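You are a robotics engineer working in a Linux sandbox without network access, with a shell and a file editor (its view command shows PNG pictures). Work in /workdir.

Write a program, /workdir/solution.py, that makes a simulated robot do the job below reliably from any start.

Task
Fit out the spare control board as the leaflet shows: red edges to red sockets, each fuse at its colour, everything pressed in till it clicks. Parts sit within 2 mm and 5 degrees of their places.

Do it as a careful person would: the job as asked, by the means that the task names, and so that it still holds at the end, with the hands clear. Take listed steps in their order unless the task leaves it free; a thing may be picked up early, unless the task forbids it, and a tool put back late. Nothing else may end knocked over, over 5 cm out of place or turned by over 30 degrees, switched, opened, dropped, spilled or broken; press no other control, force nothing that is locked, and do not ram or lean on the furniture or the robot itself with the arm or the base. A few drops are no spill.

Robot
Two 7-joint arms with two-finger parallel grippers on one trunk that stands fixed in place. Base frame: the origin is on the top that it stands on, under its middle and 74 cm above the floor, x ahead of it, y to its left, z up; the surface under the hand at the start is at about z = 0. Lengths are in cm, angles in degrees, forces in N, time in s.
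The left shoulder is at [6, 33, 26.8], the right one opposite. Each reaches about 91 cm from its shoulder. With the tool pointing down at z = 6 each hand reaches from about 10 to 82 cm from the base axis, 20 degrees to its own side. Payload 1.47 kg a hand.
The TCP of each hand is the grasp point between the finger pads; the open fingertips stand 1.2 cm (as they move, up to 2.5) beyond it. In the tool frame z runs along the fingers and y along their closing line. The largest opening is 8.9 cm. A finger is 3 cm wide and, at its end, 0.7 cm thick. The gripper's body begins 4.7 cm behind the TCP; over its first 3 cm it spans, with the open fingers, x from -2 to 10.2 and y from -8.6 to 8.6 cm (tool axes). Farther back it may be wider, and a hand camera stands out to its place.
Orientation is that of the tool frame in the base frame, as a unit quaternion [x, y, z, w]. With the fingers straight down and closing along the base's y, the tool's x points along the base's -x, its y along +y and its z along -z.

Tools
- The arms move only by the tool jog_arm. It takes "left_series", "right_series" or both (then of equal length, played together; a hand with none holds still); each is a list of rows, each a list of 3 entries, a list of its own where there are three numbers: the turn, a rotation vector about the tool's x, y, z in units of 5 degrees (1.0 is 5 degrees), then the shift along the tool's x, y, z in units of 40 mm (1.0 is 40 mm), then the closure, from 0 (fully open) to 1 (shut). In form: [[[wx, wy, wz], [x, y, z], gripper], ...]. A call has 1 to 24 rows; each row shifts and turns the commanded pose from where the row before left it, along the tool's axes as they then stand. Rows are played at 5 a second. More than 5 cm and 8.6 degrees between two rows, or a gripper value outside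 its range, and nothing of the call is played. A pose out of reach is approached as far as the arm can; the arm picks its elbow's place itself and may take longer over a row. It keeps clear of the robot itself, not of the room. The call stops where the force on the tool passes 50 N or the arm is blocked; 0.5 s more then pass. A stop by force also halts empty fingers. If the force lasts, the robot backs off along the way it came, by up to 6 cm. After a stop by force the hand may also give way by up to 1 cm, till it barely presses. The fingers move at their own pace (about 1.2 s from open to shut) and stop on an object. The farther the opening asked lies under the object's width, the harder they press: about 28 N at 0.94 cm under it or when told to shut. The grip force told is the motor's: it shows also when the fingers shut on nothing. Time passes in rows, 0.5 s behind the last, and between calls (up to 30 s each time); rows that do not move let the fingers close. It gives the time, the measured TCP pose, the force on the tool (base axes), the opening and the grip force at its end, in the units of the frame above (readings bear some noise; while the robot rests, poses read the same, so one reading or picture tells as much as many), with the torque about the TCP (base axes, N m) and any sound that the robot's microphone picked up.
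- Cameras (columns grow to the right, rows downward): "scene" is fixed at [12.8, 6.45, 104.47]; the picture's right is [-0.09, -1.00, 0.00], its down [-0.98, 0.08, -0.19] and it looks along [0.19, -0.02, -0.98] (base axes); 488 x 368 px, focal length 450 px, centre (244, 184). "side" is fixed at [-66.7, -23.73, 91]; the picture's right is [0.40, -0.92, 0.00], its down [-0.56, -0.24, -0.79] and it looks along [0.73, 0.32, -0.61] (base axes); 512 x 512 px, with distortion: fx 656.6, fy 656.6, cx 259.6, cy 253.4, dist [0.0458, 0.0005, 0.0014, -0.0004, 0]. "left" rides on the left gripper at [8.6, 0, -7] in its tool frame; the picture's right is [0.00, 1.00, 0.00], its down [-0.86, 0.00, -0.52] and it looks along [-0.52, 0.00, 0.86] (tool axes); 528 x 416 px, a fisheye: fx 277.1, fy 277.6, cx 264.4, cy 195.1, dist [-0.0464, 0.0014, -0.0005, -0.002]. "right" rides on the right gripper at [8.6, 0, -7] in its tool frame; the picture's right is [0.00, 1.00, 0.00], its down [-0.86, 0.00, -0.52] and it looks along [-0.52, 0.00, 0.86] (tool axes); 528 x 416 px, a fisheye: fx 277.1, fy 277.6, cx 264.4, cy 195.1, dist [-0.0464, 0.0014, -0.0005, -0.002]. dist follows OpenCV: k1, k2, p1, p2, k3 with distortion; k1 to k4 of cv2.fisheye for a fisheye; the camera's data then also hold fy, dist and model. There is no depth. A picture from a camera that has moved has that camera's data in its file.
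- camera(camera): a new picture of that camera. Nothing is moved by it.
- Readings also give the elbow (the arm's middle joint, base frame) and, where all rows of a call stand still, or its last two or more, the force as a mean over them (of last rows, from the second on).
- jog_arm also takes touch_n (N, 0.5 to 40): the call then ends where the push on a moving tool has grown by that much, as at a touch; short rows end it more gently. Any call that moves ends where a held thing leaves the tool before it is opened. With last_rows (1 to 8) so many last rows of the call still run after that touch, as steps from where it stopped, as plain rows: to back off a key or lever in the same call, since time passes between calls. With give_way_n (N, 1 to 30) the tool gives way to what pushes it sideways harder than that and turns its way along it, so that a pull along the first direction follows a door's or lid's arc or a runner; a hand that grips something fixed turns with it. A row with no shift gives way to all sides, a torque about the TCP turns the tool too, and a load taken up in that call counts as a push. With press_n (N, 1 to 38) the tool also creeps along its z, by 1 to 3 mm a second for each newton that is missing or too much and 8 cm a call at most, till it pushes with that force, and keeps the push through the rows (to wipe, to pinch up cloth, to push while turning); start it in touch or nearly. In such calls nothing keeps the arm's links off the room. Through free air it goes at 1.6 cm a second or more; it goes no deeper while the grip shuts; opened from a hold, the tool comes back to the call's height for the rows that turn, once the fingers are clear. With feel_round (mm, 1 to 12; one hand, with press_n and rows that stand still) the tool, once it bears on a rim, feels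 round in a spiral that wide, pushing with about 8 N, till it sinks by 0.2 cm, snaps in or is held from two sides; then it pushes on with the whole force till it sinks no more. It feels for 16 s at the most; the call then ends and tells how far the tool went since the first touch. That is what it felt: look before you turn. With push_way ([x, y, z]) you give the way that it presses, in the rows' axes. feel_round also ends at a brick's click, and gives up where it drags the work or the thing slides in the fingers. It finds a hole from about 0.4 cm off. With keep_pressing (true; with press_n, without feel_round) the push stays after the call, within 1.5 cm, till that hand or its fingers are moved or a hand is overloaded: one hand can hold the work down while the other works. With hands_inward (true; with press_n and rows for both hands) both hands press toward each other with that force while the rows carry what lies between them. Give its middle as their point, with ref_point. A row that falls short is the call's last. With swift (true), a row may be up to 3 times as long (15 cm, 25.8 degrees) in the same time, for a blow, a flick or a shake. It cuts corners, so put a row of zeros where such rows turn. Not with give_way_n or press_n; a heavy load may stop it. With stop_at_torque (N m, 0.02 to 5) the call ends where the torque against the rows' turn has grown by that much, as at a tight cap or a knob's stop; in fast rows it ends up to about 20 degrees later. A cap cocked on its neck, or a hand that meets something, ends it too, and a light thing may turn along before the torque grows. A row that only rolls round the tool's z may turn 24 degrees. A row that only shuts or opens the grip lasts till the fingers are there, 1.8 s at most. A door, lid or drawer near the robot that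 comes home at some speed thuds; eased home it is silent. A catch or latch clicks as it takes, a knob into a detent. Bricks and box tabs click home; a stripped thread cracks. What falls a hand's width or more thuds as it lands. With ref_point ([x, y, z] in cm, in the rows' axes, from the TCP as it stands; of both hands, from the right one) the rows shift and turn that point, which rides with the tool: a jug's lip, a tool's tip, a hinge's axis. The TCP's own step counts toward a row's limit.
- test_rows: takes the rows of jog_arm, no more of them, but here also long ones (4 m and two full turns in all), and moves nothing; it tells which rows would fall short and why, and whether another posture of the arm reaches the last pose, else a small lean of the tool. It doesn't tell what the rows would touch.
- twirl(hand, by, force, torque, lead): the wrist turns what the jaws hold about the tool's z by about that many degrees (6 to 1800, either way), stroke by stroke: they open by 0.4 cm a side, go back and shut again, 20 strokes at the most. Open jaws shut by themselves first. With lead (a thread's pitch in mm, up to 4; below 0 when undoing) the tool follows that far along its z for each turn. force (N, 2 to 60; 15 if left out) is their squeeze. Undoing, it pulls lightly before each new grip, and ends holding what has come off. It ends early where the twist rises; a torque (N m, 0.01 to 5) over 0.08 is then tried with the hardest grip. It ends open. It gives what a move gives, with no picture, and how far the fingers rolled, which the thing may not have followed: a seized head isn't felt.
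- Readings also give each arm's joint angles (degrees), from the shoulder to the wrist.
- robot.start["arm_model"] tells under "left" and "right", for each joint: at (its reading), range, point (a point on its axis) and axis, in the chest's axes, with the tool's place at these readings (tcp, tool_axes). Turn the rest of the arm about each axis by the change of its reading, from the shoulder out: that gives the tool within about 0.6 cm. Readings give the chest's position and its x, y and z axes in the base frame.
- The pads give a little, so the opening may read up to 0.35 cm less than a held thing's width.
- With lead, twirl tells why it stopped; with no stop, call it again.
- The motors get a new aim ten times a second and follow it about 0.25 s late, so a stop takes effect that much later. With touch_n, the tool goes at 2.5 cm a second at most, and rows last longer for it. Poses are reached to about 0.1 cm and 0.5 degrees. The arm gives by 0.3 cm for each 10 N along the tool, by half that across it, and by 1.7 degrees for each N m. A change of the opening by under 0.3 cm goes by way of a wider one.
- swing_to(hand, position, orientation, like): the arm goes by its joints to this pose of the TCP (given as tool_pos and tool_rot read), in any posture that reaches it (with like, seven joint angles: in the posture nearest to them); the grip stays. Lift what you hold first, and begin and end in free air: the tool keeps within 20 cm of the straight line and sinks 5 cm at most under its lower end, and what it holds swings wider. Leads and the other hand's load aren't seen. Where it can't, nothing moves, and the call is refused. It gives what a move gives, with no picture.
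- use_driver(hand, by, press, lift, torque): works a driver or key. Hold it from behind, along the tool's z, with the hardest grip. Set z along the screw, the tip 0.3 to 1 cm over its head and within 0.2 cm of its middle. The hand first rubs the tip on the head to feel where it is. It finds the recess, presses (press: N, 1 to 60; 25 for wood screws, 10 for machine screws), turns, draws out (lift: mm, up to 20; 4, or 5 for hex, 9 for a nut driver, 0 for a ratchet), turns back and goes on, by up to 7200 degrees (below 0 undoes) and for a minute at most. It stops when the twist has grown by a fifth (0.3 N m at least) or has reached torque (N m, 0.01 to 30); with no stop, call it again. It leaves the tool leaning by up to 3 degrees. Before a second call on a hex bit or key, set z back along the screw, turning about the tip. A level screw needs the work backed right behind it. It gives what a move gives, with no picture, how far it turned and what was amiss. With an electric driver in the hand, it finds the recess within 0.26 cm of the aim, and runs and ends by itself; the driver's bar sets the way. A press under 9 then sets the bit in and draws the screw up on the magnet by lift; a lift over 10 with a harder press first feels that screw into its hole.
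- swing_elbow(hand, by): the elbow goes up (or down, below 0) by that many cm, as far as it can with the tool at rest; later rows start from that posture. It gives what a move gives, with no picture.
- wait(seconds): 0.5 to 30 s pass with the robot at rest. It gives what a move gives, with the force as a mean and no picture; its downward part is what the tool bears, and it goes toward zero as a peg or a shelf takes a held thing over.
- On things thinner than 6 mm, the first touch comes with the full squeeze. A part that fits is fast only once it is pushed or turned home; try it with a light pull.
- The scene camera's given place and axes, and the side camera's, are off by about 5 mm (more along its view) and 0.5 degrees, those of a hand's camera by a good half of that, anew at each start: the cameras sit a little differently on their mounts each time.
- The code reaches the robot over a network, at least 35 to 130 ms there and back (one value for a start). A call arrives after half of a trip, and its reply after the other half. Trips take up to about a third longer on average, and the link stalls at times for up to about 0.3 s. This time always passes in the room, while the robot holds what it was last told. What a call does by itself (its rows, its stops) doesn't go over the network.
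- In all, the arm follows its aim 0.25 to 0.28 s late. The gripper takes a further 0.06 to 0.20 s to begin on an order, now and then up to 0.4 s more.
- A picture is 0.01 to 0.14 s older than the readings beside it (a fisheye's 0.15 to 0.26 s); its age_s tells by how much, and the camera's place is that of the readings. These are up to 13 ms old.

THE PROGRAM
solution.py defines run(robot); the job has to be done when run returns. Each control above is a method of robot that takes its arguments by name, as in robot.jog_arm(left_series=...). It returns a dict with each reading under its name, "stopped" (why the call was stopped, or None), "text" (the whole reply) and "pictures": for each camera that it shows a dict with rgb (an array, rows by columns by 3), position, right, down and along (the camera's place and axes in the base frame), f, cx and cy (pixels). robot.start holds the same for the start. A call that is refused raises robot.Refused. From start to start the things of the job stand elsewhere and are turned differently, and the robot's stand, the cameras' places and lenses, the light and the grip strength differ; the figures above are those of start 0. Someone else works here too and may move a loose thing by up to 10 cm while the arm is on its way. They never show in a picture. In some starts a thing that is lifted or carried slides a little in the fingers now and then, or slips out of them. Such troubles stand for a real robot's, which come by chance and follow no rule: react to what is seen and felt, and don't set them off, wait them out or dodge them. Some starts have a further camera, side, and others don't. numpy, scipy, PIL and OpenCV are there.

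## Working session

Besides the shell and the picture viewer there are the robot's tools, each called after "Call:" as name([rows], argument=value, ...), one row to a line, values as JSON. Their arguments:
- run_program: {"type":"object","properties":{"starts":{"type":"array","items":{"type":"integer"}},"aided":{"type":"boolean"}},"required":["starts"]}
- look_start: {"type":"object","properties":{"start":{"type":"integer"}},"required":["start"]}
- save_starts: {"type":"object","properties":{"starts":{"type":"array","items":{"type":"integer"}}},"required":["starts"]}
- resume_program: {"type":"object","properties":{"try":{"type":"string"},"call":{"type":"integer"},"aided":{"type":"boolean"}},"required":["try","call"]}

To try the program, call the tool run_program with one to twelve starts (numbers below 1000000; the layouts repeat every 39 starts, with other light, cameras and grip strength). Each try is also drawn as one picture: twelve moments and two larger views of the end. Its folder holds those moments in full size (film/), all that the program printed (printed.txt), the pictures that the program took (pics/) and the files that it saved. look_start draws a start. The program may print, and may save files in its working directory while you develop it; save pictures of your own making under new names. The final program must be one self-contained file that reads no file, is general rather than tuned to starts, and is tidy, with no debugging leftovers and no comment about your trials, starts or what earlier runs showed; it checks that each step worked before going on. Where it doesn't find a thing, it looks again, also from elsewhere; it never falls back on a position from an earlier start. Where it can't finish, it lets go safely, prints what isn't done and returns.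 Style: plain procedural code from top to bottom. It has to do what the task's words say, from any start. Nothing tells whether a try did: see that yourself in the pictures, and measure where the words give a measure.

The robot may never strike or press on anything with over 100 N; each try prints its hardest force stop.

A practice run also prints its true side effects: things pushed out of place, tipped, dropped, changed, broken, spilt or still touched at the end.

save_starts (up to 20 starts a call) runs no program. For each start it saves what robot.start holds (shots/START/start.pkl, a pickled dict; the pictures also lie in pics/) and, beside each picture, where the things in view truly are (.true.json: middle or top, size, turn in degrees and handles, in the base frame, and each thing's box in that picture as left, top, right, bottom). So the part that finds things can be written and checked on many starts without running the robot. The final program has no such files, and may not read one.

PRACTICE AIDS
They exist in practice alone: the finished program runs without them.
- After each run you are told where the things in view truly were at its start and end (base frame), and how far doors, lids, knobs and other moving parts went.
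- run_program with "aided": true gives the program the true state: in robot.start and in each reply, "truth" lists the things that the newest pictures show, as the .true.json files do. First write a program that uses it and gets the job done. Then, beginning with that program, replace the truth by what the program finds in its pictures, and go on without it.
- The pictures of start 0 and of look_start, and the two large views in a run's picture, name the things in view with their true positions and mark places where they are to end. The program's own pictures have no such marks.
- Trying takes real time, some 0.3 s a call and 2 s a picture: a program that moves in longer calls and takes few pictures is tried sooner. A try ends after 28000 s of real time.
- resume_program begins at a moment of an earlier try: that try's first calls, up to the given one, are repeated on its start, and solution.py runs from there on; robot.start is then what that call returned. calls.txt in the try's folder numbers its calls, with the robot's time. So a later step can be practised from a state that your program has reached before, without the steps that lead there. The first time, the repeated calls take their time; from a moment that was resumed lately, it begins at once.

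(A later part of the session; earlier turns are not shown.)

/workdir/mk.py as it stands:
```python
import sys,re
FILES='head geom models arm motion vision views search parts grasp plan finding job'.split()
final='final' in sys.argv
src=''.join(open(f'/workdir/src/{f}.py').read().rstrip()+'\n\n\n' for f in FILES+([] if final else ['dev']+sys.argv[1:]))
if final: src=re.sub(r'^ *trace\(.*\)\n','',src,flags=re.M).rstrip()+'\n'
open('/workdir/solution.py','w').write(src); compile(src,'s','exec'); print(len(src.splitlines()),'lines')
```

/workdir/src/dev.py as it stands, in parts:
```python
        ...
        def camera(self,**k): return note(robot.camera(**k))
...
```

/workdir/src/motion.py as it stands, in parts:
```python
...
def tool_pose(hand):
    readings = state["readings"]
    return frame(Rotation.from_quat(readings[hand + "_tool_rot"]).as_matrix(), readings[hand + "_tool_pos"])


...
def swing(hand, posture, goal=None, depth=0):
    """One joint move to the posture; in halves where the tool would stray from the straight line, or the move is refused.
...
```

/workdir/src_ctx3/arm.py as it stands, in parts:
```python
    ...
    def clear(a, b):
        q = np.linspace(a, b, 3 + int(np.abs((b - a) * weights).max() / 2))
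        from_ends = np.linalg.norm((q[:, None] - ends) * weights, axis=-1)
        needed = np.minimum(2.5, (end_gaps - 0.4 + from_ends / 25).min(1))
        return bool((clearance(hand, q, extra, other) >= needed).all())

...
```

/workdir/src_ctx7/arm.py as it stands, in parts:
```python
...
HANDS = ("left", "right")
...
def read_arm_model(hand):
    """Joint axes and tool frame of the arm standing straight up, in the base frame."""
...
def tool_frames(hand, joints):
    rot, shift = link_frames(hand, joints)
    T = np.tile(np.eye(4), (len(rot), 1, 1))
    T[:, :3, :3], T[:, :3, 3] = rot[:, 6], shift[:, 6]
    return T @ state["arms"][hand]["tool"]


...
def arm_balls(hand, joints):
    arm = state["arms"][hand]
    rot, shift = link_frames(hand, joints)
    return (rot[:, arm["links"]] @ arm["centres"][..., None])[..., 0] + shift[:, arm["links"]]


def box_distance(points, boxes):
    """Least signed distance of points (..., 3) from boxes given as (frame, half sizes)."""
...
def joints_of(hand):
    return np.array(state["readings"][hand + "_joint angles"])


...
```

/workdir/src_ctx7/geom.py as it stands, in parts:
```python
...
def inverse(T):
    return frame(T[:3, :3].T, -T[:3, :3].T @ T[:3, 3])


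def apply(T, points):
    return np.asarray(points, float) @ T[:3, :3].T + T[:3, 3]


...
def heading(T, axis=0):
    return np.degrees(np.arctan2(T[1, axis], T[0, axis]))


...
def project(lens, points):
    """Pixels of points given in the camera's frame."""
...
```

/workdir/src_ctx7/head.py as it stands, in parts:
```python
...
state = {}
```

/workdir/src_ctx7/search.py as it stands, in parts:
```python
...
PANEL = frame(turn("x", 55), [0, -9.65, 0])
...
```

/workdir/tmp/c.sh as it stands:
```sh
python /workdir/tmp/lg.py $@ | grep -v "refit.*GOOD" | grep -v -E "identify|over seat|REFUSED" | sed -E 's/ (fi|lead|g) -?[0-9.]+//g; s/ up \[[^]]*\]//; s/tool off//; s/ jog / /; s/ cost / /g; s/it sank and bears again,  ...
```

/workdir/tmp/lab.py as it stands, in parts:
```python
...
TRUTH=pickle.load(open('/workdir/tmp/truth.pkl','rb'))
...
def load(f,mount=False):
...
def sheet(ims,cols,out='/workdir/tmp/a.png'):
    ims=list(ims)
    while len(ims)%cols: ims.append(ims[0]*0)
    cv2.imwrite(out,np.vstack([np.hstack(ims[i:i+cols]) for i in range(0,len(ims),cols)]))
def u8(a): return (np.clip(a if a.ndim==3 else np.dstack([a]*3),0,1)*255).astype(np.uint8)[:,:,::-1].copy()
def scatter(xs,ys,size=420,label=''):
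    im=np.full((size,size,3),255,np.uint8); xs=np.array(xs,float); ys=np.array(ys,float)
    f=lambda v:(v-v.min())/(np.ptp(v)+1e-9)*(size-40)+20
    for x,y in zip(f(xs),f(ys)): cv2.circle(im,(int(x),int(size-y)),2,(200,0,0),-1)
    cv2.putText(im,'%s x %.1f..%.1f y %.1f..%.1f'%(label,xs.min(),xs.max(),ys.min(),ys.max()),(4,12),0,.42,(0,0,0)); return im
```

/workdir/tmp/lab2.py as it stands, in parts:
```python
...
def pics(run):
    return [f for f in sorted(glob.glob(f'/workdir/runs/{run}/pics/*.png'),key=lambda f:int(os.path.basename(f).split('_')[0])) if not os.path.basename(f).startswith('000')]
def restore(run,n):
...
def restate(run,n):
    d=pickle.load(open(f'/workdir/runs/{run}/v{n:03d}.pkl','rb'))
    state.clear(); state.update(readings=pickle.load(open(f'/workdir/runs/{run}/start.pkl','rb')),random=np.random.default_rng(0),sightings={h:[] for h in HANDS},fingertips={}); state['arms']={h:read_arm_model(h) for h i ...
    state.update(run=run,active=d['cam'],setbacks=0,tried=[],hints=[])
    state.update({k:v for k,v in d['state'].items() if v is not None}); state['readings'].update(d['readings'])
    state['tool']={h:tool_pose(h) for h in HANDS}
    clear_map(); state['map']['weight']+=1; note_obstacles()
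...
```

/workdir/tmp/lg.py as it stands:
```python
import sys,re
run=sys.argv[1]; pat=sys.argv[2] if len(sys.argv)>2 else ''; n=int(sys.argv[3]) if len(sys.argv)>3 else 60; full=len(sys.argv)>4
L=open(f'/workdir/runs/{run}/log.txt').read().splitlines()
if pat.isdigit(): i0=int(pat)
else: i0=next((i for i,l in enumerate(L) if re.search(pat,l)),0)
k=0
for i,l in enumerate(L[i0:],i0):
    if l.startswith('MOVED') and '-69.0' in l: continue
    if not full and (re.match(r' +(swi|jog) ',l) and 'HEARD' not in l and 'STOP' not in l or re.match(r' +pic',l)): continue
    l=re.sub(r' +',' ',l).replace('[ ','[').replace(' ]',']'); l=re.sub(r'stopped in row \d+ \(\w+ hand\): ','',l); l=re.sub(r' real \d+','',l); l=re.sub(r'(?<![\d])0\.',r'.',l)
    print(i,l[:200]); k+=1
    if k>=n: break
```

```bash
cd /workdir && python tmp/lg.py 023_start37 590 14 f | cut -c1-150; python tmp/lg.py 023_start37 720 14 f | cut -c1-150; for d in runs/02[13]_start*; do echo $d $(awk '/^PLAN/{p=($2=="radio"); if(p){match($0,/grip 0,./); printf "| %s ", substr($0,RSTART+7,1)}} p&&/ gap /{for(i=1;i<=NF;i++) if($i=="gap"&&$(i+1)>0.5){ if($(i+1)!=l) printf "%s ",$(i+1); l=$(i+1)}}' $d/log.txt); done | cut -c1-200
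```

```text
590  swi r t 794.9 [11.86 -11.52 10.49] lean 38 gap 1.68 F [-.4, .0, -.1] dq 0
591  swi r t 796.4 [3.39 -8.84 9.1] lean 46 gap 1.68 F [-.1, -.1, .5] dq 1
592  jog r t 797.5 [3.38 -8.86 9.08] lean 46 gap 2.92 F [-.1, -1.2, -1.0]
593  jog r t 798.7 [3.38 -8.95 7.57] lean 46 gap 2.92 F [-.1, .1, .6]
594  pic 107 right
595  refit radio module [3.6 -7.76 1.12] up [. .64 .77] [err -8,2,12 tilt 40/41] moved [-. .07 .02 -.66 .67 -1.22] sh .91 fi .69 hue .74 lead .75 g 36
596  jog r t 801.4 [3.29 -8.94 4.62] lean 46 gap 2.92 F [.0, .9, .3]
597  pic 108 right
598  refit radio module [3.62 -7.77 1.12] up [. .64 .77] [err -6,1,12 tilt 39/41] moved [-.01 -.02 . .03 .29 -.05] sh .85 fi .61 hue .74 lead .73 g 41
599  jog r t 804.0 [3.18 -8.9 3.47] lean 45 gap 2.92 F [-.3, -.1, -1.0]
600  at grasp tool off [-.01 -.02 -.16 -.16 -.26 -.27]
601  jog r t 805.2 [3.07 -8.99 3.61] lean 45 gap 1.79 F [-1.1, 1.8, 2.6]
602  jog r t 807.8 [3.04 -8.86 8.56] lean 45 gap 1.79 F [.4, -.3, -.5]
603  swi r t 810.1 [24.65 17.55 20.43] lean 54 gap 1.79 F [.3, -.6, -.6] dq 2
720  identify at [-20.8 27. .66] [9.4 . . . . . . . .] radio module [-18.89 25.56 4.69] up [.74 .67 -.1] sh .76 fi .61 hue .40 lead .07 g 116 GOOD
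721  identify at [-20.8 29.8 .66] [9.6 . . . . . . . .] radio module [-19.62 29.73 3.16] up [.23 -.22 .95] sh .34 fi -.61 hue .44 lead .11 g 5 bad
722  swi l t 991.2 [-25.26 21.53 16.85] lean 30 gap .0 F [.3, .2, .5] dq 0
723  swi l t 995.0 [10.05 -12.03 19.57] lean 31 gap .0 F [.5, .3, .1] dq 1
724  pic 142 left
725  swi l t 998.5 [-15.51 1.72 16.99] lean 21 gap .0 F [.3, .1, -1.4] dq 1
726  swi l t 1001.0 [-40.39 -12.33 15.31] lean 15 gap .0 F [.3, .3, .1] dq 2
727  swi l t 1003.8 [-46.53 -41.92 20.43] lean 0 gap .0 F [.0, .3, .2] dq 2
728  swi r t 1006.1 [34.54 35.29 8.88] lean 28 gap 1.47 F [1.0, -.5, -1.3] dq 0
729  pic 143 right
730  swi r t 1008.9 [26.78 22.71 22.21] lean 35 gap 1.47 F [.3, .2, 1.1] dq 4
731  swi r t 1013.9 [23.92 25.27 20.51] lean 28 gap 1.47 F [-.7, .7, .0] dq 2
732 MOVED leaflet ([62.8, 15.7, 13.3], -91.0) ([55.1, 27.4, 13.3], -105.0)
733  pic 144 right
runs/021_start12 | 0 2.08 0.98 2.87 2.09 2.91
runs/021_start14 | 1 3.6 2.8 3.59
runs/021_start19 | 1 3.6 2.82 3.57
runs/021_start2 | 1 3.57 2.8 3.59
runs/021_start28 | 1 2.71 3.57 2.82 3.6
runs/021_start36 | 0 3.12 2.92 1.48 2.88 | 0 2.86 1.47 2.93 | 0 2.85 1.5 2.92 | 0 2.9 1.85 2.94
runs/021_start5 | 1 2.67 3.58 2.82 3.6
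runs/021_start7 | 1 3.58 2.79 3.59 | 1 3.61 2.85 2.81 3.61
runs/023_start10 | 0 2.67 2.72 2.93 2.08 1.84 1.47 | 0 2.88 2.14 2.07 2.62
runs/023_start11 | 0 1.75 2.92 2.1 2.52
runs/023_start12 | 0 1.66 2.87 2.09 2.58
runs/023_start21 | 0 2.72 2.92 2.08 2.51
runs/023_start26 | 0 2.88 2.1 2.59
runs/023_start30 | 0 1.67 2.9 1.86 2.5
runs/023_start35 | 0 2.9 2.1 1.85 1.54 1.49
runs/023_start37 | 0 1.68 2.92 1.79 1.49 1.47
```

```bash
cd /workdir && cat tmp/g4.py; cat > tmp/g7.py <<'E'
exec(open('/workdir/tmp/lab2.py').read())
for d in sorted(glob.glob('/workdir/runs/02[13]_start*')):
    run=d.split('/')[-1]; s=int(run.split('start')[1]); restate(run,25)
    L=next((t for t in TRUTH[s] if t['name']=='leaflet'),None)
    if L: print(s,(state['leaflet'][:3,3]-L['centre'])[:2].round(1),round(heading(state['leaflet'])-L['yaw'],1),L['size'])
restate('023_start37',143)
f=open('/workdir/runs/023_start37/swings.pkl','rb')
while True:
    try: r=pickle.load(f)
    except EOFError: break
    if 1000<r['t0']<1016 and 'q1' in r:
        q=np.linspace(r['q0'],r['q1'],30); arm=state['arms'][r['hand']]
        D=box_distance(arm_balls(r['hand'],q),state['walls'][3:])-arm['radii']
        print(r['hand'],r['t0'],r['t1'],r['q0'].round(),r['q1'].round(),D.min().round(1),np.unravel_index(D.argmin(),D.shape),r['text'][:80])
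E
python tmp/g7.py
```

```text
exec(open('/workdir/tmp/lab2.py').read())
run=sys.argv[1]; restate(run,int(sys.argv[2])); f=open(f'/workdir/runs/{run}/swings.pkl','rb'); R=[]
while True:
    try: R.append(pickle.load(f))
    except EOFError: break
print('leaflet',(inverse(state['board'])@state['leaflet'])[:3,3].round(1),heading(inverse(state['board'])@state['leaflet']).round(1))
for r in R:
    if float(sys.argv[3])<r['t0']<float(sys.argv[4]) and 'q1' in r:
        q=np.linspace(r['q0'],r['q1'],30); B=arm_balls(r['hand'],q); g=box_distance(B,state['walls'][3:])-state['arms'][r['hand']]['radii']
        i,j=np.unravel_index(g.argmin(),g.shape)
        print(r['hand'],r['t0'],'%.1f'%(r['t1']-r['t0']),r['q0'].round(),r['q1'].round(),'gap %.1f at %d ball %d'%(g.min(),i,j),apply(inverse(state['board']),B[i,j]).round())
12 [0.1 0.8] -0.1 [42.0, 19.3, 26.5]
14 [ 0.4 -0.1] -0.5 [42.0, 19.3, 26.5]
19 [-0.1 -0.3] 0.0 [42.0, 19.3, 26.5]
2 [-0.1 -0.5] 0.2 [42.0, 19.3, 26.5]
28 [ 0.1 -0.3] 0.2 [42.0, 19.3, 26.5]
36 [0.3 0. ] 0.4 [42.0, 19.3, 26.5]
5 [ 0.1 -0.1] 0.3 [42.0, 19.3, 26.5]
7 [ 0.1 -0. ] -0.2 [42.0, 19.3, 26.5]
10 [ 0.3 -0.3] -1.0 [42.0, 19.3, 26.5]
11 [-0.1 -0.2] -0.2 [42.0, 19.3, 26.5]
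12 [0.2 0.9] -0.1 [42.0, 19.3, 26.5]
21 [-0.1 -0.1] 0.9 [42.0, 19.3, 26.5]
26 [-0.  -0.1] -0.6 [42.0, 19.3, 26.5]
30 [ 0.1 -0.3] -0.0 [42.0, 19.3, 26.5]
35 [ 0.  -0.2] 0.6 [42.0, 19.3, 26.5]
37 [ 0.2 -0.7] -0.1 [42.0, 19.3, 26.5]
left 1001.0 1003.8 [-51. -20. -10. 148.  -0.  67.  59.] [-115.  -25.   -2.  145.   -1.   60.  161.] 39.0 (np.int64(0), np.int64(25)) clock: 1003.8
left_tool_pos: [-9.16, 62.88, 20.47]
left_tool_rot: [0.75, -0.661,
right 1003.8 1006.1 [ -8. -15.  -0. 125.   0.  70.  90.] [ 24.  29. -10. 114.  29.  11. 151.] 5.1 (np.int64(29), np.int64(25)) clock: 1006.1
left_tool_pos: [-9.17, 62.88, 20.47]
left_tool_rot: [0.749, -0.663
right 1006.1 1008.9 [ 24.  29. -10. 114.  29.  11. 151.] [ 21.  -3.   4. 136.  23.  14. 116.] 4.4 (np.int64(4), np.int64(25)) clock: 1008.9
left_tool_pos: [-9.16, 62.88, 20.47]
left_tool_rot: [0.749, -0.663
right 1008.9 1013.9 [ 21.  -3.   4. 136.  23.  14. 116.] [ 32.  17.   3. 104. -34.  58. -85.] 6.2 (np.int64(28), np.int64(25)) clock: 1013.9
left_tool_pos: [-9.15, 62.87, 20.47]
left_tool_rot: [0.749, -0.663
right 1013.9 1017.8 [ 32.  17.   3. 104. -34.  58. -85.] [ 71. -77.  -9. 171.  -8.  85.  16.] 6.2 (np.int64(0), np.int64(25)) clock: 1017.8
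left_tool_pos: [-9.16, 62.87, 20.46]
left_tool_rot: [0.749, -0.663
```

```bash
cd /workdir && python tmp/g4.py 023_start37 130 930 1002 | cut -c1-200 | sed 's/  */ /g'; python - <<'E'
exec(open('/workdir/tmp/lab2.py').read())
P=pics('023_start37'); ims=[cv2.resize(cv2.imread(P[n-1]),None,fx=.6,fy=.6) for n in range(137,146)]
sheet(ims,3)
E
```

```text
leaflet [ 0.9 30.5 0. ] -0.8
left 933.3 2.5 [-115. -25. -1. 145. -1. 60. 161.] [-72. -35. 46. 145. 8. 88. 145.] gap 30.0 at 29 ball 24 [-28. 0. 26.]
left 935.8 2.1 [-72. -35. 46. 145. 8. 88. 145.] [-64. -12. 67. 130. -19. 68. 121.] gap 14.0 at 29 ball 25 [-23. 18. 24.]
left 937.9 2.6 [-64. -12. 67. 130. -19. 68. 121.] [-22. -32. 63. 143. -3. 49. 84.] gap 13.1 at 6 ball 25 [-16. 19. 24.]
left 940.5 2.9 [-22. -32. 63. 143. -3. 49. 84.] [ 2. -27. 54. 138. 9. 89. 153.] gap 20.4 at 0 ball 25 [ 9. 10. 24.]
left 943.4 4.7 [ 2. -27. 54. 138. 9. 89. 153.] [ 52. -23. 25. 155. -14. 19. 40.] gap 30.9 at 7 ball 25 [11. -4. 23.]
left 948.1 2.0 [ 52. -23. 25. 155. -14. 19. 40.] [ 34. 0. 18. 133. -33. 21. 51.] gap 22.0 at 29 ball 26 [18. 8. 24.]
left 950.1 5.3 [ 34. 0. 18. 133. -33. 21. 51.] [ 88. -32. -30. 155. 20. 42. -82.] gap 22.0 at 0 ball 26 [18. 8. 24.]
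left 955.4 3.8 [ 88. -32. -30. 155. 20. 42. -82.] [ 74. -16. -77. 138. -32. 34. -147.] gap 10.5 at 29 ball 26 [-13. 20. 21.]
left 959.2 4.2 [ 74. -16. -77. 138. -32. 34. -147.] [ -14. 19. -2. 122. 31. 43. -112.] gap 5.3 at 29 ball 22 [-20. 24. 17.]
left 963.4 7.1 [ -14. 19. -2. 122. 31. 43. -112.] [-12. 21. -13. 109. 46. 42. 60.] gap 3.6 at 4 ball 22 [-24. 28. 18.]
left 970.5 1.4 [-12. 21. -13. 109. 46. 42. 60.] [ 2. 23. -19. 108. 48. 43. 91.] gap 4.3 at 29 ball 26 [-23. 27. 19.]
left 971.9 3.1 [ 2. 23. -19. 108. 48. 43. 91.] [ -7. -7. -6. 129. 21. 32. 152.] gap 4.3 at 0 ball 26 [-23. 27. 19.]
left 975.0 1.0 [ -7. -7. -6. 129. 21. 32. 152.] [ -6. -7. -0. 140. 13. 20. 160.] gap 12.5 at 29 ball 26 [-16. 21. 25.]
left 976.0 5.7 [ -6. -7. -0. 140. 13. 20. 160.] [ -7. 6. -4. 126. 18. 39. 119.] gap 9.3 at 29 ball 24 [-23. 25. 26.]
left 981.7 2.1 [ -7. 6. -4. 126. 18. 39. 119.] [ -8. 8. -4. 111. 17. 56. 110.] gap 9.3 at 0 ball 24 [-23. 25. 26.]
left 983.8 1.9 [ -8. 8. -4. 111. 17. 56. 110.] [-28. 34. 10. 86. 19. 76. 53.] gap 7.0 at 21 ball 25 [-29. 35. 21.]
left 985.7 5.5 [-28. 34. 10. 86. 19. 76. 53.] [-26. 21. 6. 101. 22. 78. 37.] gap 5.5 at 19 ball 25 [-27. 31. 21.]
left 991.2 3.8 [-26. 21. 6. 101. 22. 78. 37.] [ 39. -27. 2. 151. 34. 68. -118.] gap 4.9 at 5 ball 22 [-22. 28. 22.]
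left 995.0 3.5 [ 39. -27. 2. 151. 34. 68. -118.] [ -6. -24. -4. 150. 17. 67. -30.] gap 19.3 at 29 ball 22 [-16. 11. 23.]
left 998.5 2.5 [ -6. -24. -4. 150. 17. 67. -30.] [-51. -20. -10. 148. -0. 67. 59.] gap 19.0 at 2 ball 22 [-19. 11. 23.]
left 1001.0 2.8 [-51. -20. -10. 148. -0. 67. 59.] [-115. -25. -2. 145. -1. 60. 161.] gap 39.0 at 0 ball 25 [-45. -6. 19.]
```

View /workdir/tmp/a.png

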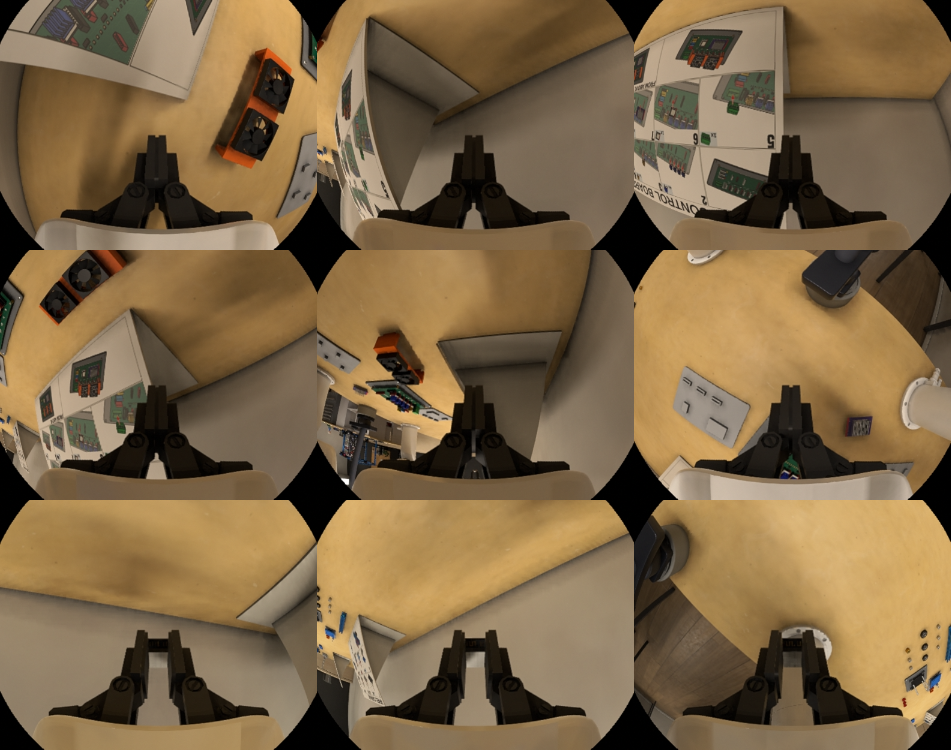

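```bash
cd /workdir && python - <<'E'
exec(open('/workdir/tmp/lab2.py').read())
ims=[]
for n in (138,141,142,143,144,145):
    v=restore('023_start37',n); im=u8(v['rgb'])
    L=state['leaflet']; t=np.linspace(0,1,40)[:,None]
    C=[apply(L@PANEL,[x,y,0]) for x,y in((-21,0),(21,0),(21,32.5),(-21,32.5))]
    for a,b in zip(C,C[1:]+C[:1]):
        loc=apply(inverse(v['camera']),a+(b-a)*t)
        for p,l in zip(project(v['lens'],loc),loc):
            if l[2]>0: cv2.circle(im,tuple(int(x) for x in p),2,(0,0,255),-1)
    ims.append(cv2.resize(im,None,fx=.65,fy=.65))
sheet(ims,3)
E
```

```text
(no output)
```

View /workdir/tmp/a.png

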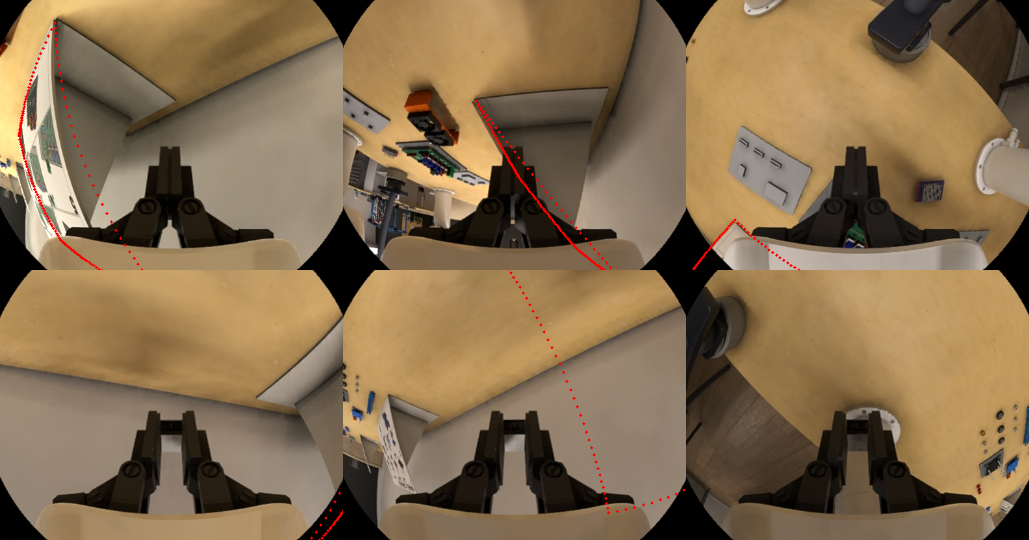

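```bash
cd /workdir && grep -n -E " (100[3-9]|101[0-4])\.[0-9] s" runs/023_start37/calls.txt; cat > src/x5.py <<'E'
def _run(robot):
    state.clear(); d=pickle.load(open('/workdir/runs/023_start37/v143.pkl','rb'))
    state.update(d['state']); state.update(robot=robot,readings=dict(pickle.load(open('/workdir/runs/023_start37/start.pkl','rb'))),clicked=0,closure={'left':1.0,'right':1.0})
    state['arms']={h:read_arm_model(h) for h in HANDS}; state['readings'].update(robot.start)
    state['tool']={h:tool_pose(h) for h in HANDS}; h='right'
    def tr():
        for c in ('scene','side'):
            try: r=robot.camera(camera=c)
            except Exception: continue
            th=r.get('truth'); th=th['things'] if isinstance(th,dict) else th
            print(c,[(t['centre'],t['yaw']) for t in th if t['name']=='leaflet' and t['centre'][1]>-40],joints_of(h).round())
    tr(); f=open('/workdir/runs/023_start37/swings.pkl','rb')
    while True:
        try: r=pickle.load(f)
        except EOFError: break
        if 1006<r['t0']<1010: print(swing(h,r['like'])); tr()
E
python mk.py x5
```

```text
528:528 1003.8 s swing_to
529:529 1006.1 s swing_to
530:530 1006.8 s camera
531:531 1008.9 s swing_to
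532:532 1013.9 s swing_to
533:533 1014.7 s camera
2506 lines
```

Call:
resume_program(try="023_start37", call=530, aided=true)

```text
start 37: the program ran to its end; ended at 1019 s after 8 calls; force stops 0; side effects: cb radio is still touched; picture: runs/024_start37/film.png
truly, at the start (base frame, cm): axis driver middle [28.7, 31.5, 0.7], turned 122.0 degrees; axis driver middle [46.1, 49.2, 1.1], turned 162.0 degrees; axis driver middle [45.0, 15.7, 1.1], turned -119.0 degrees; axis driver middle [45.0, 4.6, 1.1], turned -102.0 degrees; extruder driver middle [42.2, 9.6, 0.7], turned -169.0 degrees; blade fuse middle [40.8, 3.8, 0.3], turned -105.0 degrees; blade fuse middle [45.8, -8.3, 0.3], turned -60.0 degrees; blade fuse middle [29.2, -1.6, 0.9], turned 136.0 degrees; host module middle [18.7, 21.4, 1.0], turned 125.0 degrees; radio module middle [24.7, 12.5, 1.0], turned -110.0 degrees; terminal block middle [23.4, -2.8, 1.1], turned 171.0 degrees; fan bridge middle [46.1, 34.9, 2.0], turned 85.0 degrees; module holder middle [34.9, -5.0, 0.7], turned -78.0 degrees; driver holder middle [25.9, 41.1, 0.7], turned -68.0 degrees; leaflet middle [62.8, 15.7, 13.3], turned -91.0 degrees
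truly, at the end (base frame, cm): axis driver middle [35.0, 21.8, 3.0], turned -90.0 degrees; axis driver middle [35.0, 15.5, 2.9], turned -90.0 degrees; axis driver middle [35.0, 17.6, 2.9], turned -90.0 degrees; axis driver middle [35.0, 19.7, 2.9], turned -90.0 degrees; extruder driver middle [35.0, 13.4, 3.0], turned -90.0 degrees; blade fuse middle [31.7, 9.8, 2.6], turned -90.0 degrees; blade fuse middle [30.1, 10.0, 2.6], turned -90.0 degrees; blade fuse middle [28.5, 10.0, 2.6], turned 90.0 degrees; host module middle [18.7, 21.4, 1.0], turned 125.0 degrees; radio module middle [59.2, -9.2, 18.3], turned 48.0 degrees; terminal block middle [35.2, 9.8, 2.9], turned -90.0 degrees; fan bridge middle [45.0, 35.3, 2.0], turned 75.0 degrees; module holder middle [34.9, -5.0, 0.7], turned -78.0 degrees; leaflet middle [55.1, 27.4, 13.3], turned -105.0 degrees
scene [([62.8, 15.7, 13.3], -91.0)] [ 25.  29. -10. 114.  30.  11. 150.]
side [([62.8, 15.7, 13.3], -91.0)] [ 25.  29. -10. 114.  30.  11. 150.]
there
scene [([62.8, 15.7, 13.3], -91.0)] [ 21.  -3.   4. 136.  23.  14. 116.]
side [([62.8, 15.7, 13.3], -91.0)] [ 21.  -3.   4. 136.  23.  14. 116.]
there
scene [([55.1, 27.4, 13.3], -105.0)] [ 32.  17.   3. 104. -34.  58. -84.]
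side [([55.1, 27.4, 13.3], -105.0)] [ 32.  17.   3. 104. -34.  58. -84.]
```

```bash
cd /workdir; W=190 bash tmp/c.sh 023_start30 556 200 | head -60; python tmp/lg.py 023_start30 556 150 | grep "refit" | head -12 | cut -c1-200
```

```text
556 PLAN host module [-3.25 -18.19 1.04] [err -10,3,4 tilt 0/0] FIT right 2.62 grip 1,0 bite .59 tip [. -1.02 2.14] lean 35 -> 35 to [-3.9 -2.6 1.8]
565  refit host module [-3.26 -18.21 1.04] [err -12,0,5 tilt 1/0] moved [-.01 -.02 .01 -1.75 -.8 -.27] sh -.10 hue .90 bad
579 PLAN host module [-3.25 -18.19 1.05] [err -10,2,6 tilt 1/0] FIT right 2.39 grip 1,0 bite .59 tip [. -1.02 2.13] lean 35 -> 35 to [-3.9 -2.6 1.8]
585  refit host module [-3.26 -18.25 1.06] [err -11,-4,6 tilt 2/0] moved [-.04 -.02 .01 -1.91 -1.13 -.29] sh -.14 hue .90 bad
600 PLAN host module [-3.24 -18.19 1.08] [err -9,2,8 tilt 0/0] FIT right 2.67 grip 1,0 bite .60 tip [. -1.02 2.12] lean 35 -> 35 to [-3.9 -2.6 1.8]
606  refit host module [-3.28 -18.23 1.05] [err -13,-2,5 tilt 2/0] moved [-.03 .01 -.03 -1.82 -.55 -.52] sh -.09 hue .90 bad
621 PLAN host module [-3.28 -18.2 1.04] [err -13,2,4 tilt 1/0] FIT right 2.74 grip 1,0 bite .58 tip [. -1.02 2.15] lean 35 -> 35 to [-3.9 -2.6 1.8]
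627  refit host module [-3.26 -18.26 1.06] [err -11,-5,6 tilt 2/0] moved [-.06 -.06 .02 -2.15 -.37 -.21] sh -.24 hue .90 bad
645 PLAN host module [-3.2 -18.17 1.04] [err -5,4,4 tilt 0/0] FIT right 3.77 grip 1,0 bite .59 tip [. -1.12 2.33] lean 45 -> 45 to [-3.9 -2.6 1.8]
656  refit host module [-3.24 -18.24 1.17] [err -9,-3,17 tilt 1/0] moved [-.01 -.01 .09 -.1 .52 -.2] sh .43 hue .89 bad
671 PLAN host module [-3.24 -18.21 1.06] [err -9,1,7 tilt 0/0] FIT right 2.38 grip 1,0 bite .60 tip [. -1.02 2.13] lean 35 -> 35 to [-3.9 -2.6 1.8]
677  refit host module [-3.25 -18.24 1.06] [err -11,-3,6 tilt 1/0] moved [-.02 -.01 -. -1.45 -.75 .03] sh -.15 hue .90 bad
690 PLAN host module [-3.23 -18.2 1.05] [err -8,2,5 tilt 0/0] FIT right 4.28 grip 1,0 bite .57 tip [. -1.13 2.35] lean 45 -> 45 to [-3.9 -2.6 1.8]
701  at grasp  [.09 .03 -.07 -.29 -.27 .1]
707  held change [.05 .08 -.04 -.25 -.11 .19] slid .07 sh .64 hue .54 GOOD was [err -6,-1,21 tilt 0/2] now [err -13,-2,27 tilt 0/2]
711  held change [.03 .04 -.02 -1.02 .49 -1.01] slid .01 sh .63 hue .52 GOOD was [err -6,-3,20 tilt 0/2] now [err -8,-4,23 tilt 2/2]
714  at grasp  [.01 .05 .81 .06 -.04 -.21]
715  r t 965.2 [-3.9 -2.02 6.43] lean 45 gap 3.39 F [-1.0, -.5, .6] STOP touch
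716  pushed  [. .07 .67 .05 . -.1]
718  pushed  [.01 .07 .37 -.18 .36 1.36]
723  held change [.02 .01 -.02 -.33 -.49 -.14] slid .01 sh .63 hue .54 GOOD was [err -12,-4,27 tilt 0/1] now [err -12,-5,30 tilt 1/1]
726  at grasp  [.04 -.03 .82 -.07 .08 -.21]
727  r t 989.5 [-3.92 -1.86 6.49] lean 46 gap 3.39 F [-1.0, .7, 1.1] STOP touch
728  pushed  [.02 .05 .78 -.28 -.07 -.28]
730  pushed  [.01 .05 .5 -.48 .61 2.54]
735  held change [.09 -.01 .05 -.64 2.59 1.14] slid .07 sh .57 hue .49 GOOD was [err -11,-2,30 tilt 0/2] now [err -10,-7,33 tilt 3/2]
738  at grasp  [-.02 .03 .83 -.12 -.17 -.06]
739  r t 1014.5 [-3.94 -2.21 6.54] lean 43 gap 3.39 F [1.2, .1, .5] STOP touch
740  pushed  [-.02 .05 .82 -.27 -.07 -.11]
741  r t 1021.3 [-3.96 -2.12 5.97] lean 43 gap 3.39 F [.1, .4, -1.0] STOP sank HEARD snap
742  pushed  [-.04 .14 .25 -.27 -.32 -.13]
746 SEATED? host module [-3.87 -2.66 2.95] [err -1,-5,15 tilt 2/0] sh .76 hue .50 GOOD
747  off seat .07 .10 1.7
748 PLAN fan bridge [7.53 12.94 2.06] [err -10,4,4 tilt 0/0] FIT left .89 grip 1,1 bite .96 tip [.02 . 2.02] lean -1 -> -1 to [-1.5 2.5 1.58]
762  at grasp  [.03 .06 -. -.25 -.41 .43]
769  held change [-.06 .04 -.01 .25 -.1 .25] slid .06 sh .89 hue .87 GOOD was [err -3,-4,-5 tilt 0/0] now [err 2,1,-4 tilt 1/0]
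773  held change [. .01 -. -.17 .06 -.06] slid .01 sh .88 hue .87 GOOD was [err -6,1,-1 tilt 0/0] now [err -6,2,-1 tilt 0/0]
777  at grasp  [.05 .03 .85 .17 .25 .25]
778  l t 1070.2 [-1.4 2.5 6.03] lean 0 gap 4.21 F [1.9, -1.4, -2.2] STOP touch HEARD snap
779  pushed  [.09 .04 .07 -.07 .17 .17]
783 SEATED? fan bridge [-1.49 2.51 3.58] [err -2,3,-12 tilt 2/0] sh .81 hue .86 GOOD
784  off seat .02 .01 1.6
565  refit host module [-3.26 -18.21 1.04] up [.03 -. 1.] [err -12,0,5 tilt 1/0] moved [-.01 -.02 .01 -1.75 -.8 -.27] sh -.10 fi .24 hue .90 lead .66 g -78 bad
578  refit host module [-3.25 -18.19 1.05] up [-.01 -.01 1.] [err -10,2,6 tilt 1/0] moved [. .01 -.01 .07 -.13 -.1] sh .87 fi .75 hue .89 lead .55 g 1474 GOOD
585  refit host module [-3.26 -18.25 1.06] up [.03 -. 1.] [err -11,-4,6 tilt 2/0] moved [-.04 -.02 .01 -1.91 -1.13 -.29] sh -.14 fi .33 hue .90 lead .72 g -99 bad
599  refit host module [-3.24 -18.19 1.08] up [-. -.01 1.] [err -9,2,8 tilt 0/0] moved [-. . -.01 -.01 -.07 -.03] sh .86 fi .67 hue .89 lead .48 g 1585 GOOD
606  refit host module [-3.28 -18.23 1.05] up [.03 -.01 1.] [err -13,-2,5 tilt 2/0] moved [-.03 .01 -.03 -1.82 -.55 -.52] sh -.09 fi .27 hue .90 lead .68 g -66 bad
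620  refit host module [-3.28 -18.2 1.04] up [-.01 -. 1.] [err -13,2,4 tilt 1/0] moved [. -.01 .01 -.04 -.05 -.03] sh .90 fi .69 hue .89 lead .50 g 1558 GOOD
627  refit host module [-3.26 -18.26 1.06] up [.03 -.01 1.] [err -11,-5,6 tilt 2/0] moved [-.06 -.06 .02 -2.15 -.37 -.21] sh -.24 fi .27 hue .90 lead .66 g -175 bad
644  refit host module [-3.2 -18.17 1.04] up [-. . 1.] [err -5,4,4 tilt 0/0] moved [. -. . -.03 -.08 -.03] sh .86 fi .66 hue .89 lead .46 g 1661 GOOD
653  refit host module [-3.24 -18.24 1.08] up [.02 -. 1.] [err -9,-3,8 tilt 1/0] moved [-.05 .02 .04 -1.54 -.59 .17] sh .56 fi .38 hue .90 lead .70 g 771 GOOD
656  refit host module [-3.24 -18.24 1.17] up [.02 -.01 1.] [err -9,-3,17 tilt 1/0] moved [-.01 -.01 .09 -.1 .52 -.2] sh .43 fi .31 hue .89 lead .43 g 776 bad
670  refit host module [-3.24 -18.21 1.06] up [-.01 . 1.] [err -9,1,7 tilt 0/0] moved [-. . -.01 .04 -.11 -.06] sh .86 fi .64 hue .88 lead .50 g 1442 GOOD
677  refit host module [-3.25 -18.24 1.06] up [.02 . 1.] [err -11,-3,6 tilt 1/0] moved [-.02 -.01 -. -1.45 -.75 .03] sh -.15 fi .19 hue .90 lead .66 g -102 bad
```

```bash
cd /workdir && python - <<'E'
s=open('src/x5.py').read()
s=s.replace("for c in ('scene','side'):","for c in ('side',):").replace("if 1006<r['t0']<1010: print(swing(h,r['like'])); tr()","""if 1006<r['t0']<1007: swing(h,r['like'])
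        if 1008<r['t0']<1010:
            for q in np.linspace(r['q0'],r['like'],7)[1:]: print(swing(h,q),end=' '); tr()""")
open('src/x5.py','w').write(s)
E
python mk.py x5
```

```text
2508 lines
```

Call:
resume_program(try="023_start37", call=530, aided=true)

```text
start 37: the program ran to its end; ended at 1022 s after 14 calls; force stops 0; side effects: cb radio is still touched; picture: runs/025_start37/film.png
truly, at the start (base frame, cm): axis driver middle [28.7, 31.5, 0.7], turned 122.0 degrees; axis driver middle [46.1, 49.2, 1.1], turned 162.0 degrees; axis driver middle [45.0, 15.7, 1.1], turned -119.0 degrees; axis driver middle [45.0, 4.6, 1.1], turned -102.0 degrees; extruder driver middle [42.2, 9.6, 0.7], turned -169.0 degrees; blade fuse middle [40.8, 3.8, 0.3], turned -105.0 degrees; blade fuse middle [45.8, -8.3, 0.3], turned -60.0 degrees; blade fuse middle [29.2, -1.6, 0.9], turned 136.0 degrees; host module middle [18.7, 21.4, 1.0], turned 125.0 degrees; radio module middle [24.7, 12.5, 1.0], turned -110.0 degrees; terminal block middle [23.4, -2.8, 1.1], turned 171.0 degrees; fan bridge middle [46.1, 34.9, 2.0], turned 85.0 degrees; module holder middle [34.9, -5.0, 0.7], turned -78.0 degrees; driver holder middle [25.9, 41.1, 0.7], turned -68.0 degrees; leaflet middle [62.8, 15.7, 13.3], turned -91.0 degrees
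truly, at the end (base frame, cm): axis driver middle [35.0, 21.8, 3.0], turned -90.0 degrees; axis driver middle [35.0, 15.5, 2.9], turned -90.0 degrees; axis driver middle [35.0, 17.6, 2.9], turned -90.0 degrees; axis driver middle [35.0, 19.7, 2.9], turned -90.0 degrees; extruder driver middle [35.0, 13.4, 3.0], turned -90.0 degrees; blade fuse middle [31.7, 9.8, 2.6], turned -90.0 degrees; blade fuse middle [30.1, 10.0, 2.6], turned -90.0 degrees; blade fuse middle [28.5, 10.0, 2.6], turned 90.0 degrees; host module middle [18.7, 21.4, 1.0], turned 125.0 degrees; radio module middle [59.1, -9.3, 18.3], turned 48.0 degrees; terminal block middle [35.2, 9.8, 2.9], turned -90.0 degrees; fan bridge middle [46.1, 34.9, 2.0], turned 85.0 degrees; leaflet middle [62.8, 15.7, 13.3], turned -91.0 degrees; module holder middle [34.9, -5.0, 0.7], turned -78.0 degrees
side [([62.8, 15.7, 13.3], -91.0)] [ 25.  29. -10. 114.  30.  11. 150.]
there side [([62.8, 15.7, 13.3], -91.0)] [ 23.   0.   4. 131.  14.  21.  82.]
there side [([62.8, 15.7, 13.3], -91.0)] [ 23.   3.   6. 125.   5.  28.  49.]
there side [([62.8, 15.7, 13.3], -91.0)] [ 22.   7.   8. 120.  -6.  36.  16.]
there side [([62.8, 15.7, 13.3], -91.0)] [ 28.  10.   4. 114. -14.  43. -18.]
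there side [([62.8, 15.7, 13.3], -91.0)] [ 32.  13.   2. 110. -24.  50. -51.]
there side [([62.8, 15.7, 13.3], -91.0)] [ 31.  17.   4. 104. -34.  58. -84.]
```

```bash
cd /workdir && cat > tmp/g8.py <<'E'
exec(open('/workdir/tmp/lab2.py').read())
R=[]
for d in sorted(glob.glob('/workdir/runs/02[13]_start*')):
    f=open(d+'/swings.pkl','rb'); prev=None
    calls=[l.split() for l in open(d+'/calls.txt')]; T={float(c[1]):(calls[i-1][3],float(calls[i-1][1])) for i,c in enumerate(calls) if c[3]=='swing_to'}
    while True:
        try: r=pickle.load(f)
        except EOFError: break
        if 'q1' in r and r['t1'] in T and r['cpu']<0.1 and not r['stopped']: r['run']=d[-11:]; r['dt']=r['t1']-T[r['t1']][1]; R.append(r)
D=np.array([np.abs(r['q1']-r['q0']) for r in R]); t=np.array([r['dt'] for r in R]); print(len(R))
for j in range(7):
    s=(D.argmax(1)==j)&(D.max(1)>40)
    if s.sum()>3:
        p=np.polyfit(D[s,j],t[s],1); print(j,s.sum(),p.round(4),np.percentile(t[s]-np.polyval(p,D[s,j]),[1,10,50,90,99]).round(2))
cv2.imwrite('/workdir/tmp/a.png',np.hstack([scatter(D.max(1),t,520,'dt vs max'),scatter(np.linalg.norm(D,axis=1),t,520,'vs norm')]))
for r in R:
    if r['t1']==1013.9: print(r['dt'],r['cpu'])
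E
python tmp/g8.py
```

```text
2216
0 195 [0.017 1.178] [-0.39 -0.29 -0.13  0.53  0.67]
1 21 [0.011 1.614] [-0.51 -0.47 -0.02  0.46  0.49]
2 11 [0.011 1.491] [-0.33 -0.32 -0.08  0.51  0.52]
3 26 [0.021 1.041] [-0.41 -0.37 -0.2   0.46  0.49]
4 76 [0.018 1.066] [-0.24 -0.2  -0.09  0.54  0.66]
5 67 [0.018 0.978] [-0.21 -0.17 -0.08  0.4   0.69]
6 942 [0.019 0.973] [-0.24 -0.18 -0.08  0.56  0.73]
5.0 0.0010911509999971258
```

View /workdir/tmp/a.png

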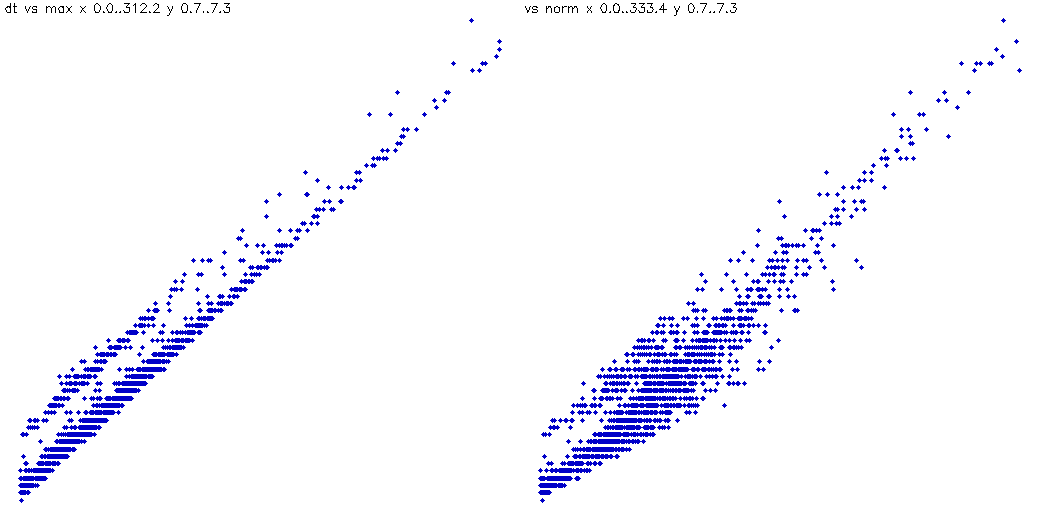

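```bash
cd /workdir && ls runs/024_start37/film runs/024_start37/pics; cat runs/024_start37/calls.txt | tail -8
```

```text
runs/024_start37/film:
00_0s.png
01_40s.png
02_90s.png
03_136s.png
04_195s.png
05_270s.png
06_428s.png
07_589s.png
08_765s.png
09_898s.png
10_1011s.png
11_1019s.png

runs/024_start37/pics:
585_right.json
585_right.png
586_scene.json
586_scene.png
587_side.json
587_side.png
589_scene.json
589_scene.png
590_side.json
590_side.png
592_scene.json
592_scene.png
593_side.json
593_side.png
531 1010.9 s camera
532 1011.0 s camera
533 1013.4 s swing_to
534 1013.5 s camera
535 1013.5 s camera
536 1018.6 s swing_to
537 1018.6 s camera
538 1018.7 s camera
```

View /workdir/runs/024_start37/film.png

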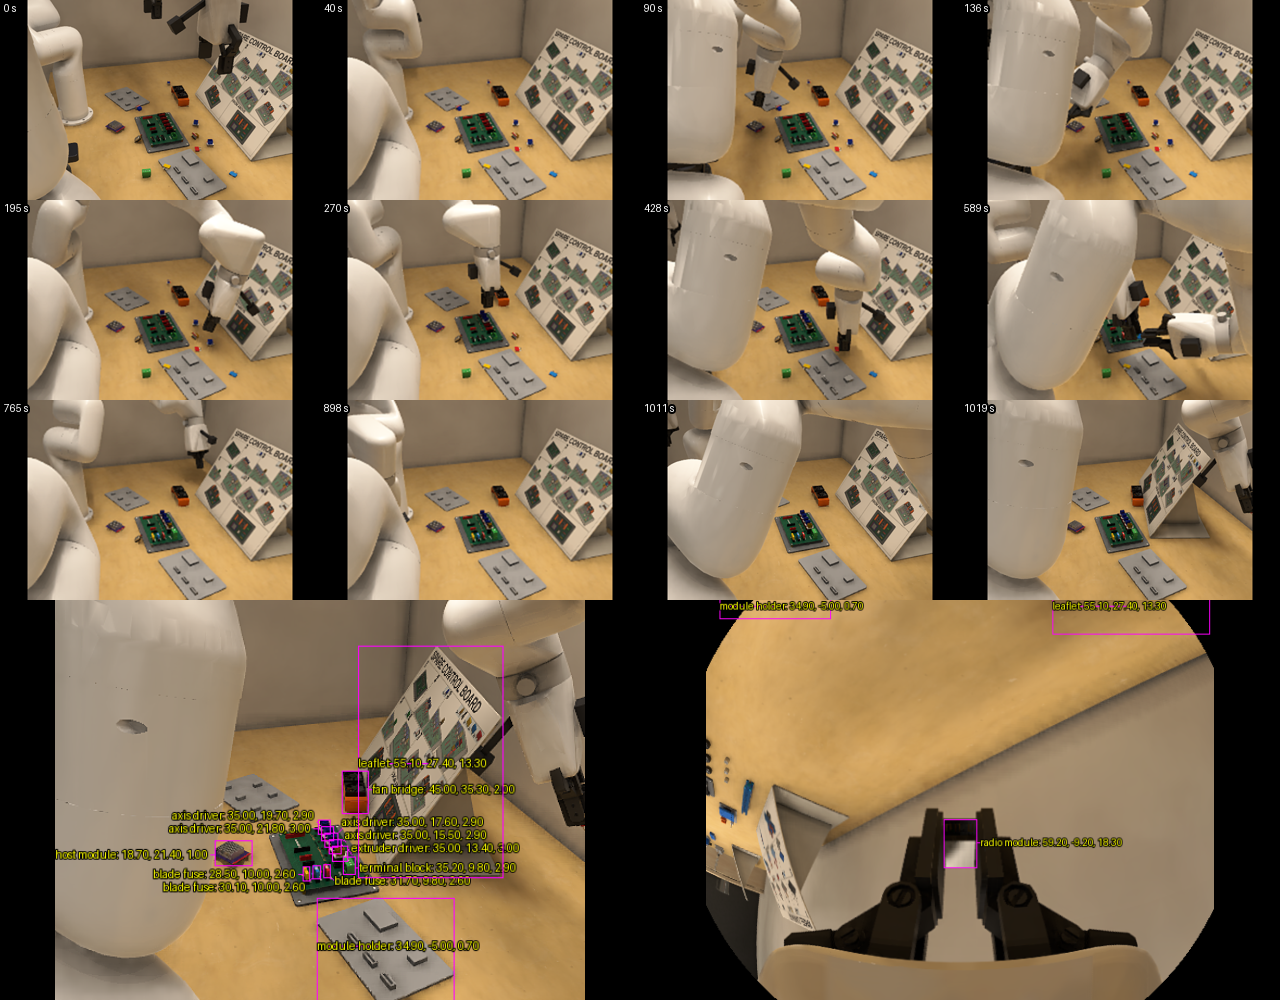

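```bash
cd /workdir && cat > tmp/g7.py <<'E'
exec(open('/workdir/tmp/lab2.py').read())
restate('023_start37',143); h='right'; arm=state['arms'][h]; print(arm['range'].T)
q0=np.array([21,-3,4,136,23,14,116.]); q1=np.array([32,17,3,104,-34,58,-85.]); t=np.linspace(0,1,21)[:,None]; d=q1-q0
onb=lambda p:apply(inverse(state['board']),p)
for name,q in (('lin',q0+d*t),('speed',q0+np.clip(d,-201*t,201*t)),('wrap',q0+(d+[0,0,0,0,0,0,360])*t)):
    B=arm_balls(h,q); D=box_distance(B,state['walls'][3:])-arm['radii']
    print(name,D.min().round(1),np.unravel_index(D.argmin(),D.shape)); print(onb(B[::4,22]).round().tolist(), onb(tool_frames(h,q)[::4,:3,3]).round().tolist())
E
python tmp/g7.py
```

```text
[[-175. -116. -175.   -3. -175.  -95. -175.]
 [ 175.  118.  175.  181.  175.  178.  175.]]
lin 5.9 (np.int64(20), np.int64(25))
[[37.0, 17.0, 24.0], [33.0, 24.0, 27.0], [25.0, 28.0, 29.0], [16.0, 26.0, 28.0], [13.0, 21.0, 25.0], [17.0, 17.0, 23.0]] [[27.0, 23.0, 22.0], [24.0, 22.0, 21.0], [22.0, 22.0, 20.0], [22.0, 22.0, 19.0], [23.0, 23.0, 19.0], [24.0, 25.0, 20.0]]
speed 5.4 (np.int64(17), np.int64(25))
[[37.0, 17.0, 24.0], [24.0, 28.0, 28.0], [19.0, 31.0, 29.0], [15.0, 27.0, 26.0], [14.0, 22.0, 24.0], [17.0, 17.0, 23.0]] [[27.0, 23.0, 22.0], [20.0, 23.0, 19.0], [24.0, 25.0, 20.0], [24.0, 25.0, 20.0], [24.0, 25.0, 20.0], [24.0, 25.0, 20.0]]
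wrap 5.9 (np.int64(20), np.int64(25))
[[37.0, 17.0, 24.0], [32.0, 15.0, 24.0], [28.0, 13.0, 24.0], [23.0, 12.0, 24.0], [20.0, 13.0, 23.0], [17.0, 17.0, 23.0]] [[27.0, 23.0, 22.0], [24.0, 22.0, 21.0], [22.0, 22.0, 20.0], [22.0, 22.0, 19.0], [23.0, 23.0, 19.0], [24.0, 25.0, 20.0]]
```

```bash
cd /workdir && python - <<'E'
s=open('src/x5.py').read()
s=s[:s.index("        if 1006<r['t0']<1007")]+"""        if 1006<r['t0']<1007: swing(h,r['like']-[14,0,0,0,0,0,0]); tr()
        if 1008<r['t0']<1010:
            print(swing(h,r['like']-[14,0,0,0,0,0,0])); tr(); print(swing(h,r['like'])); tr(); print(swing(h,r['q0'])); tr(); print(swing(h,r['like'])); tr()
"""
open('src/x5.py','w').write(s)
E
python mk.py x5
```

```text
2508 lines
```

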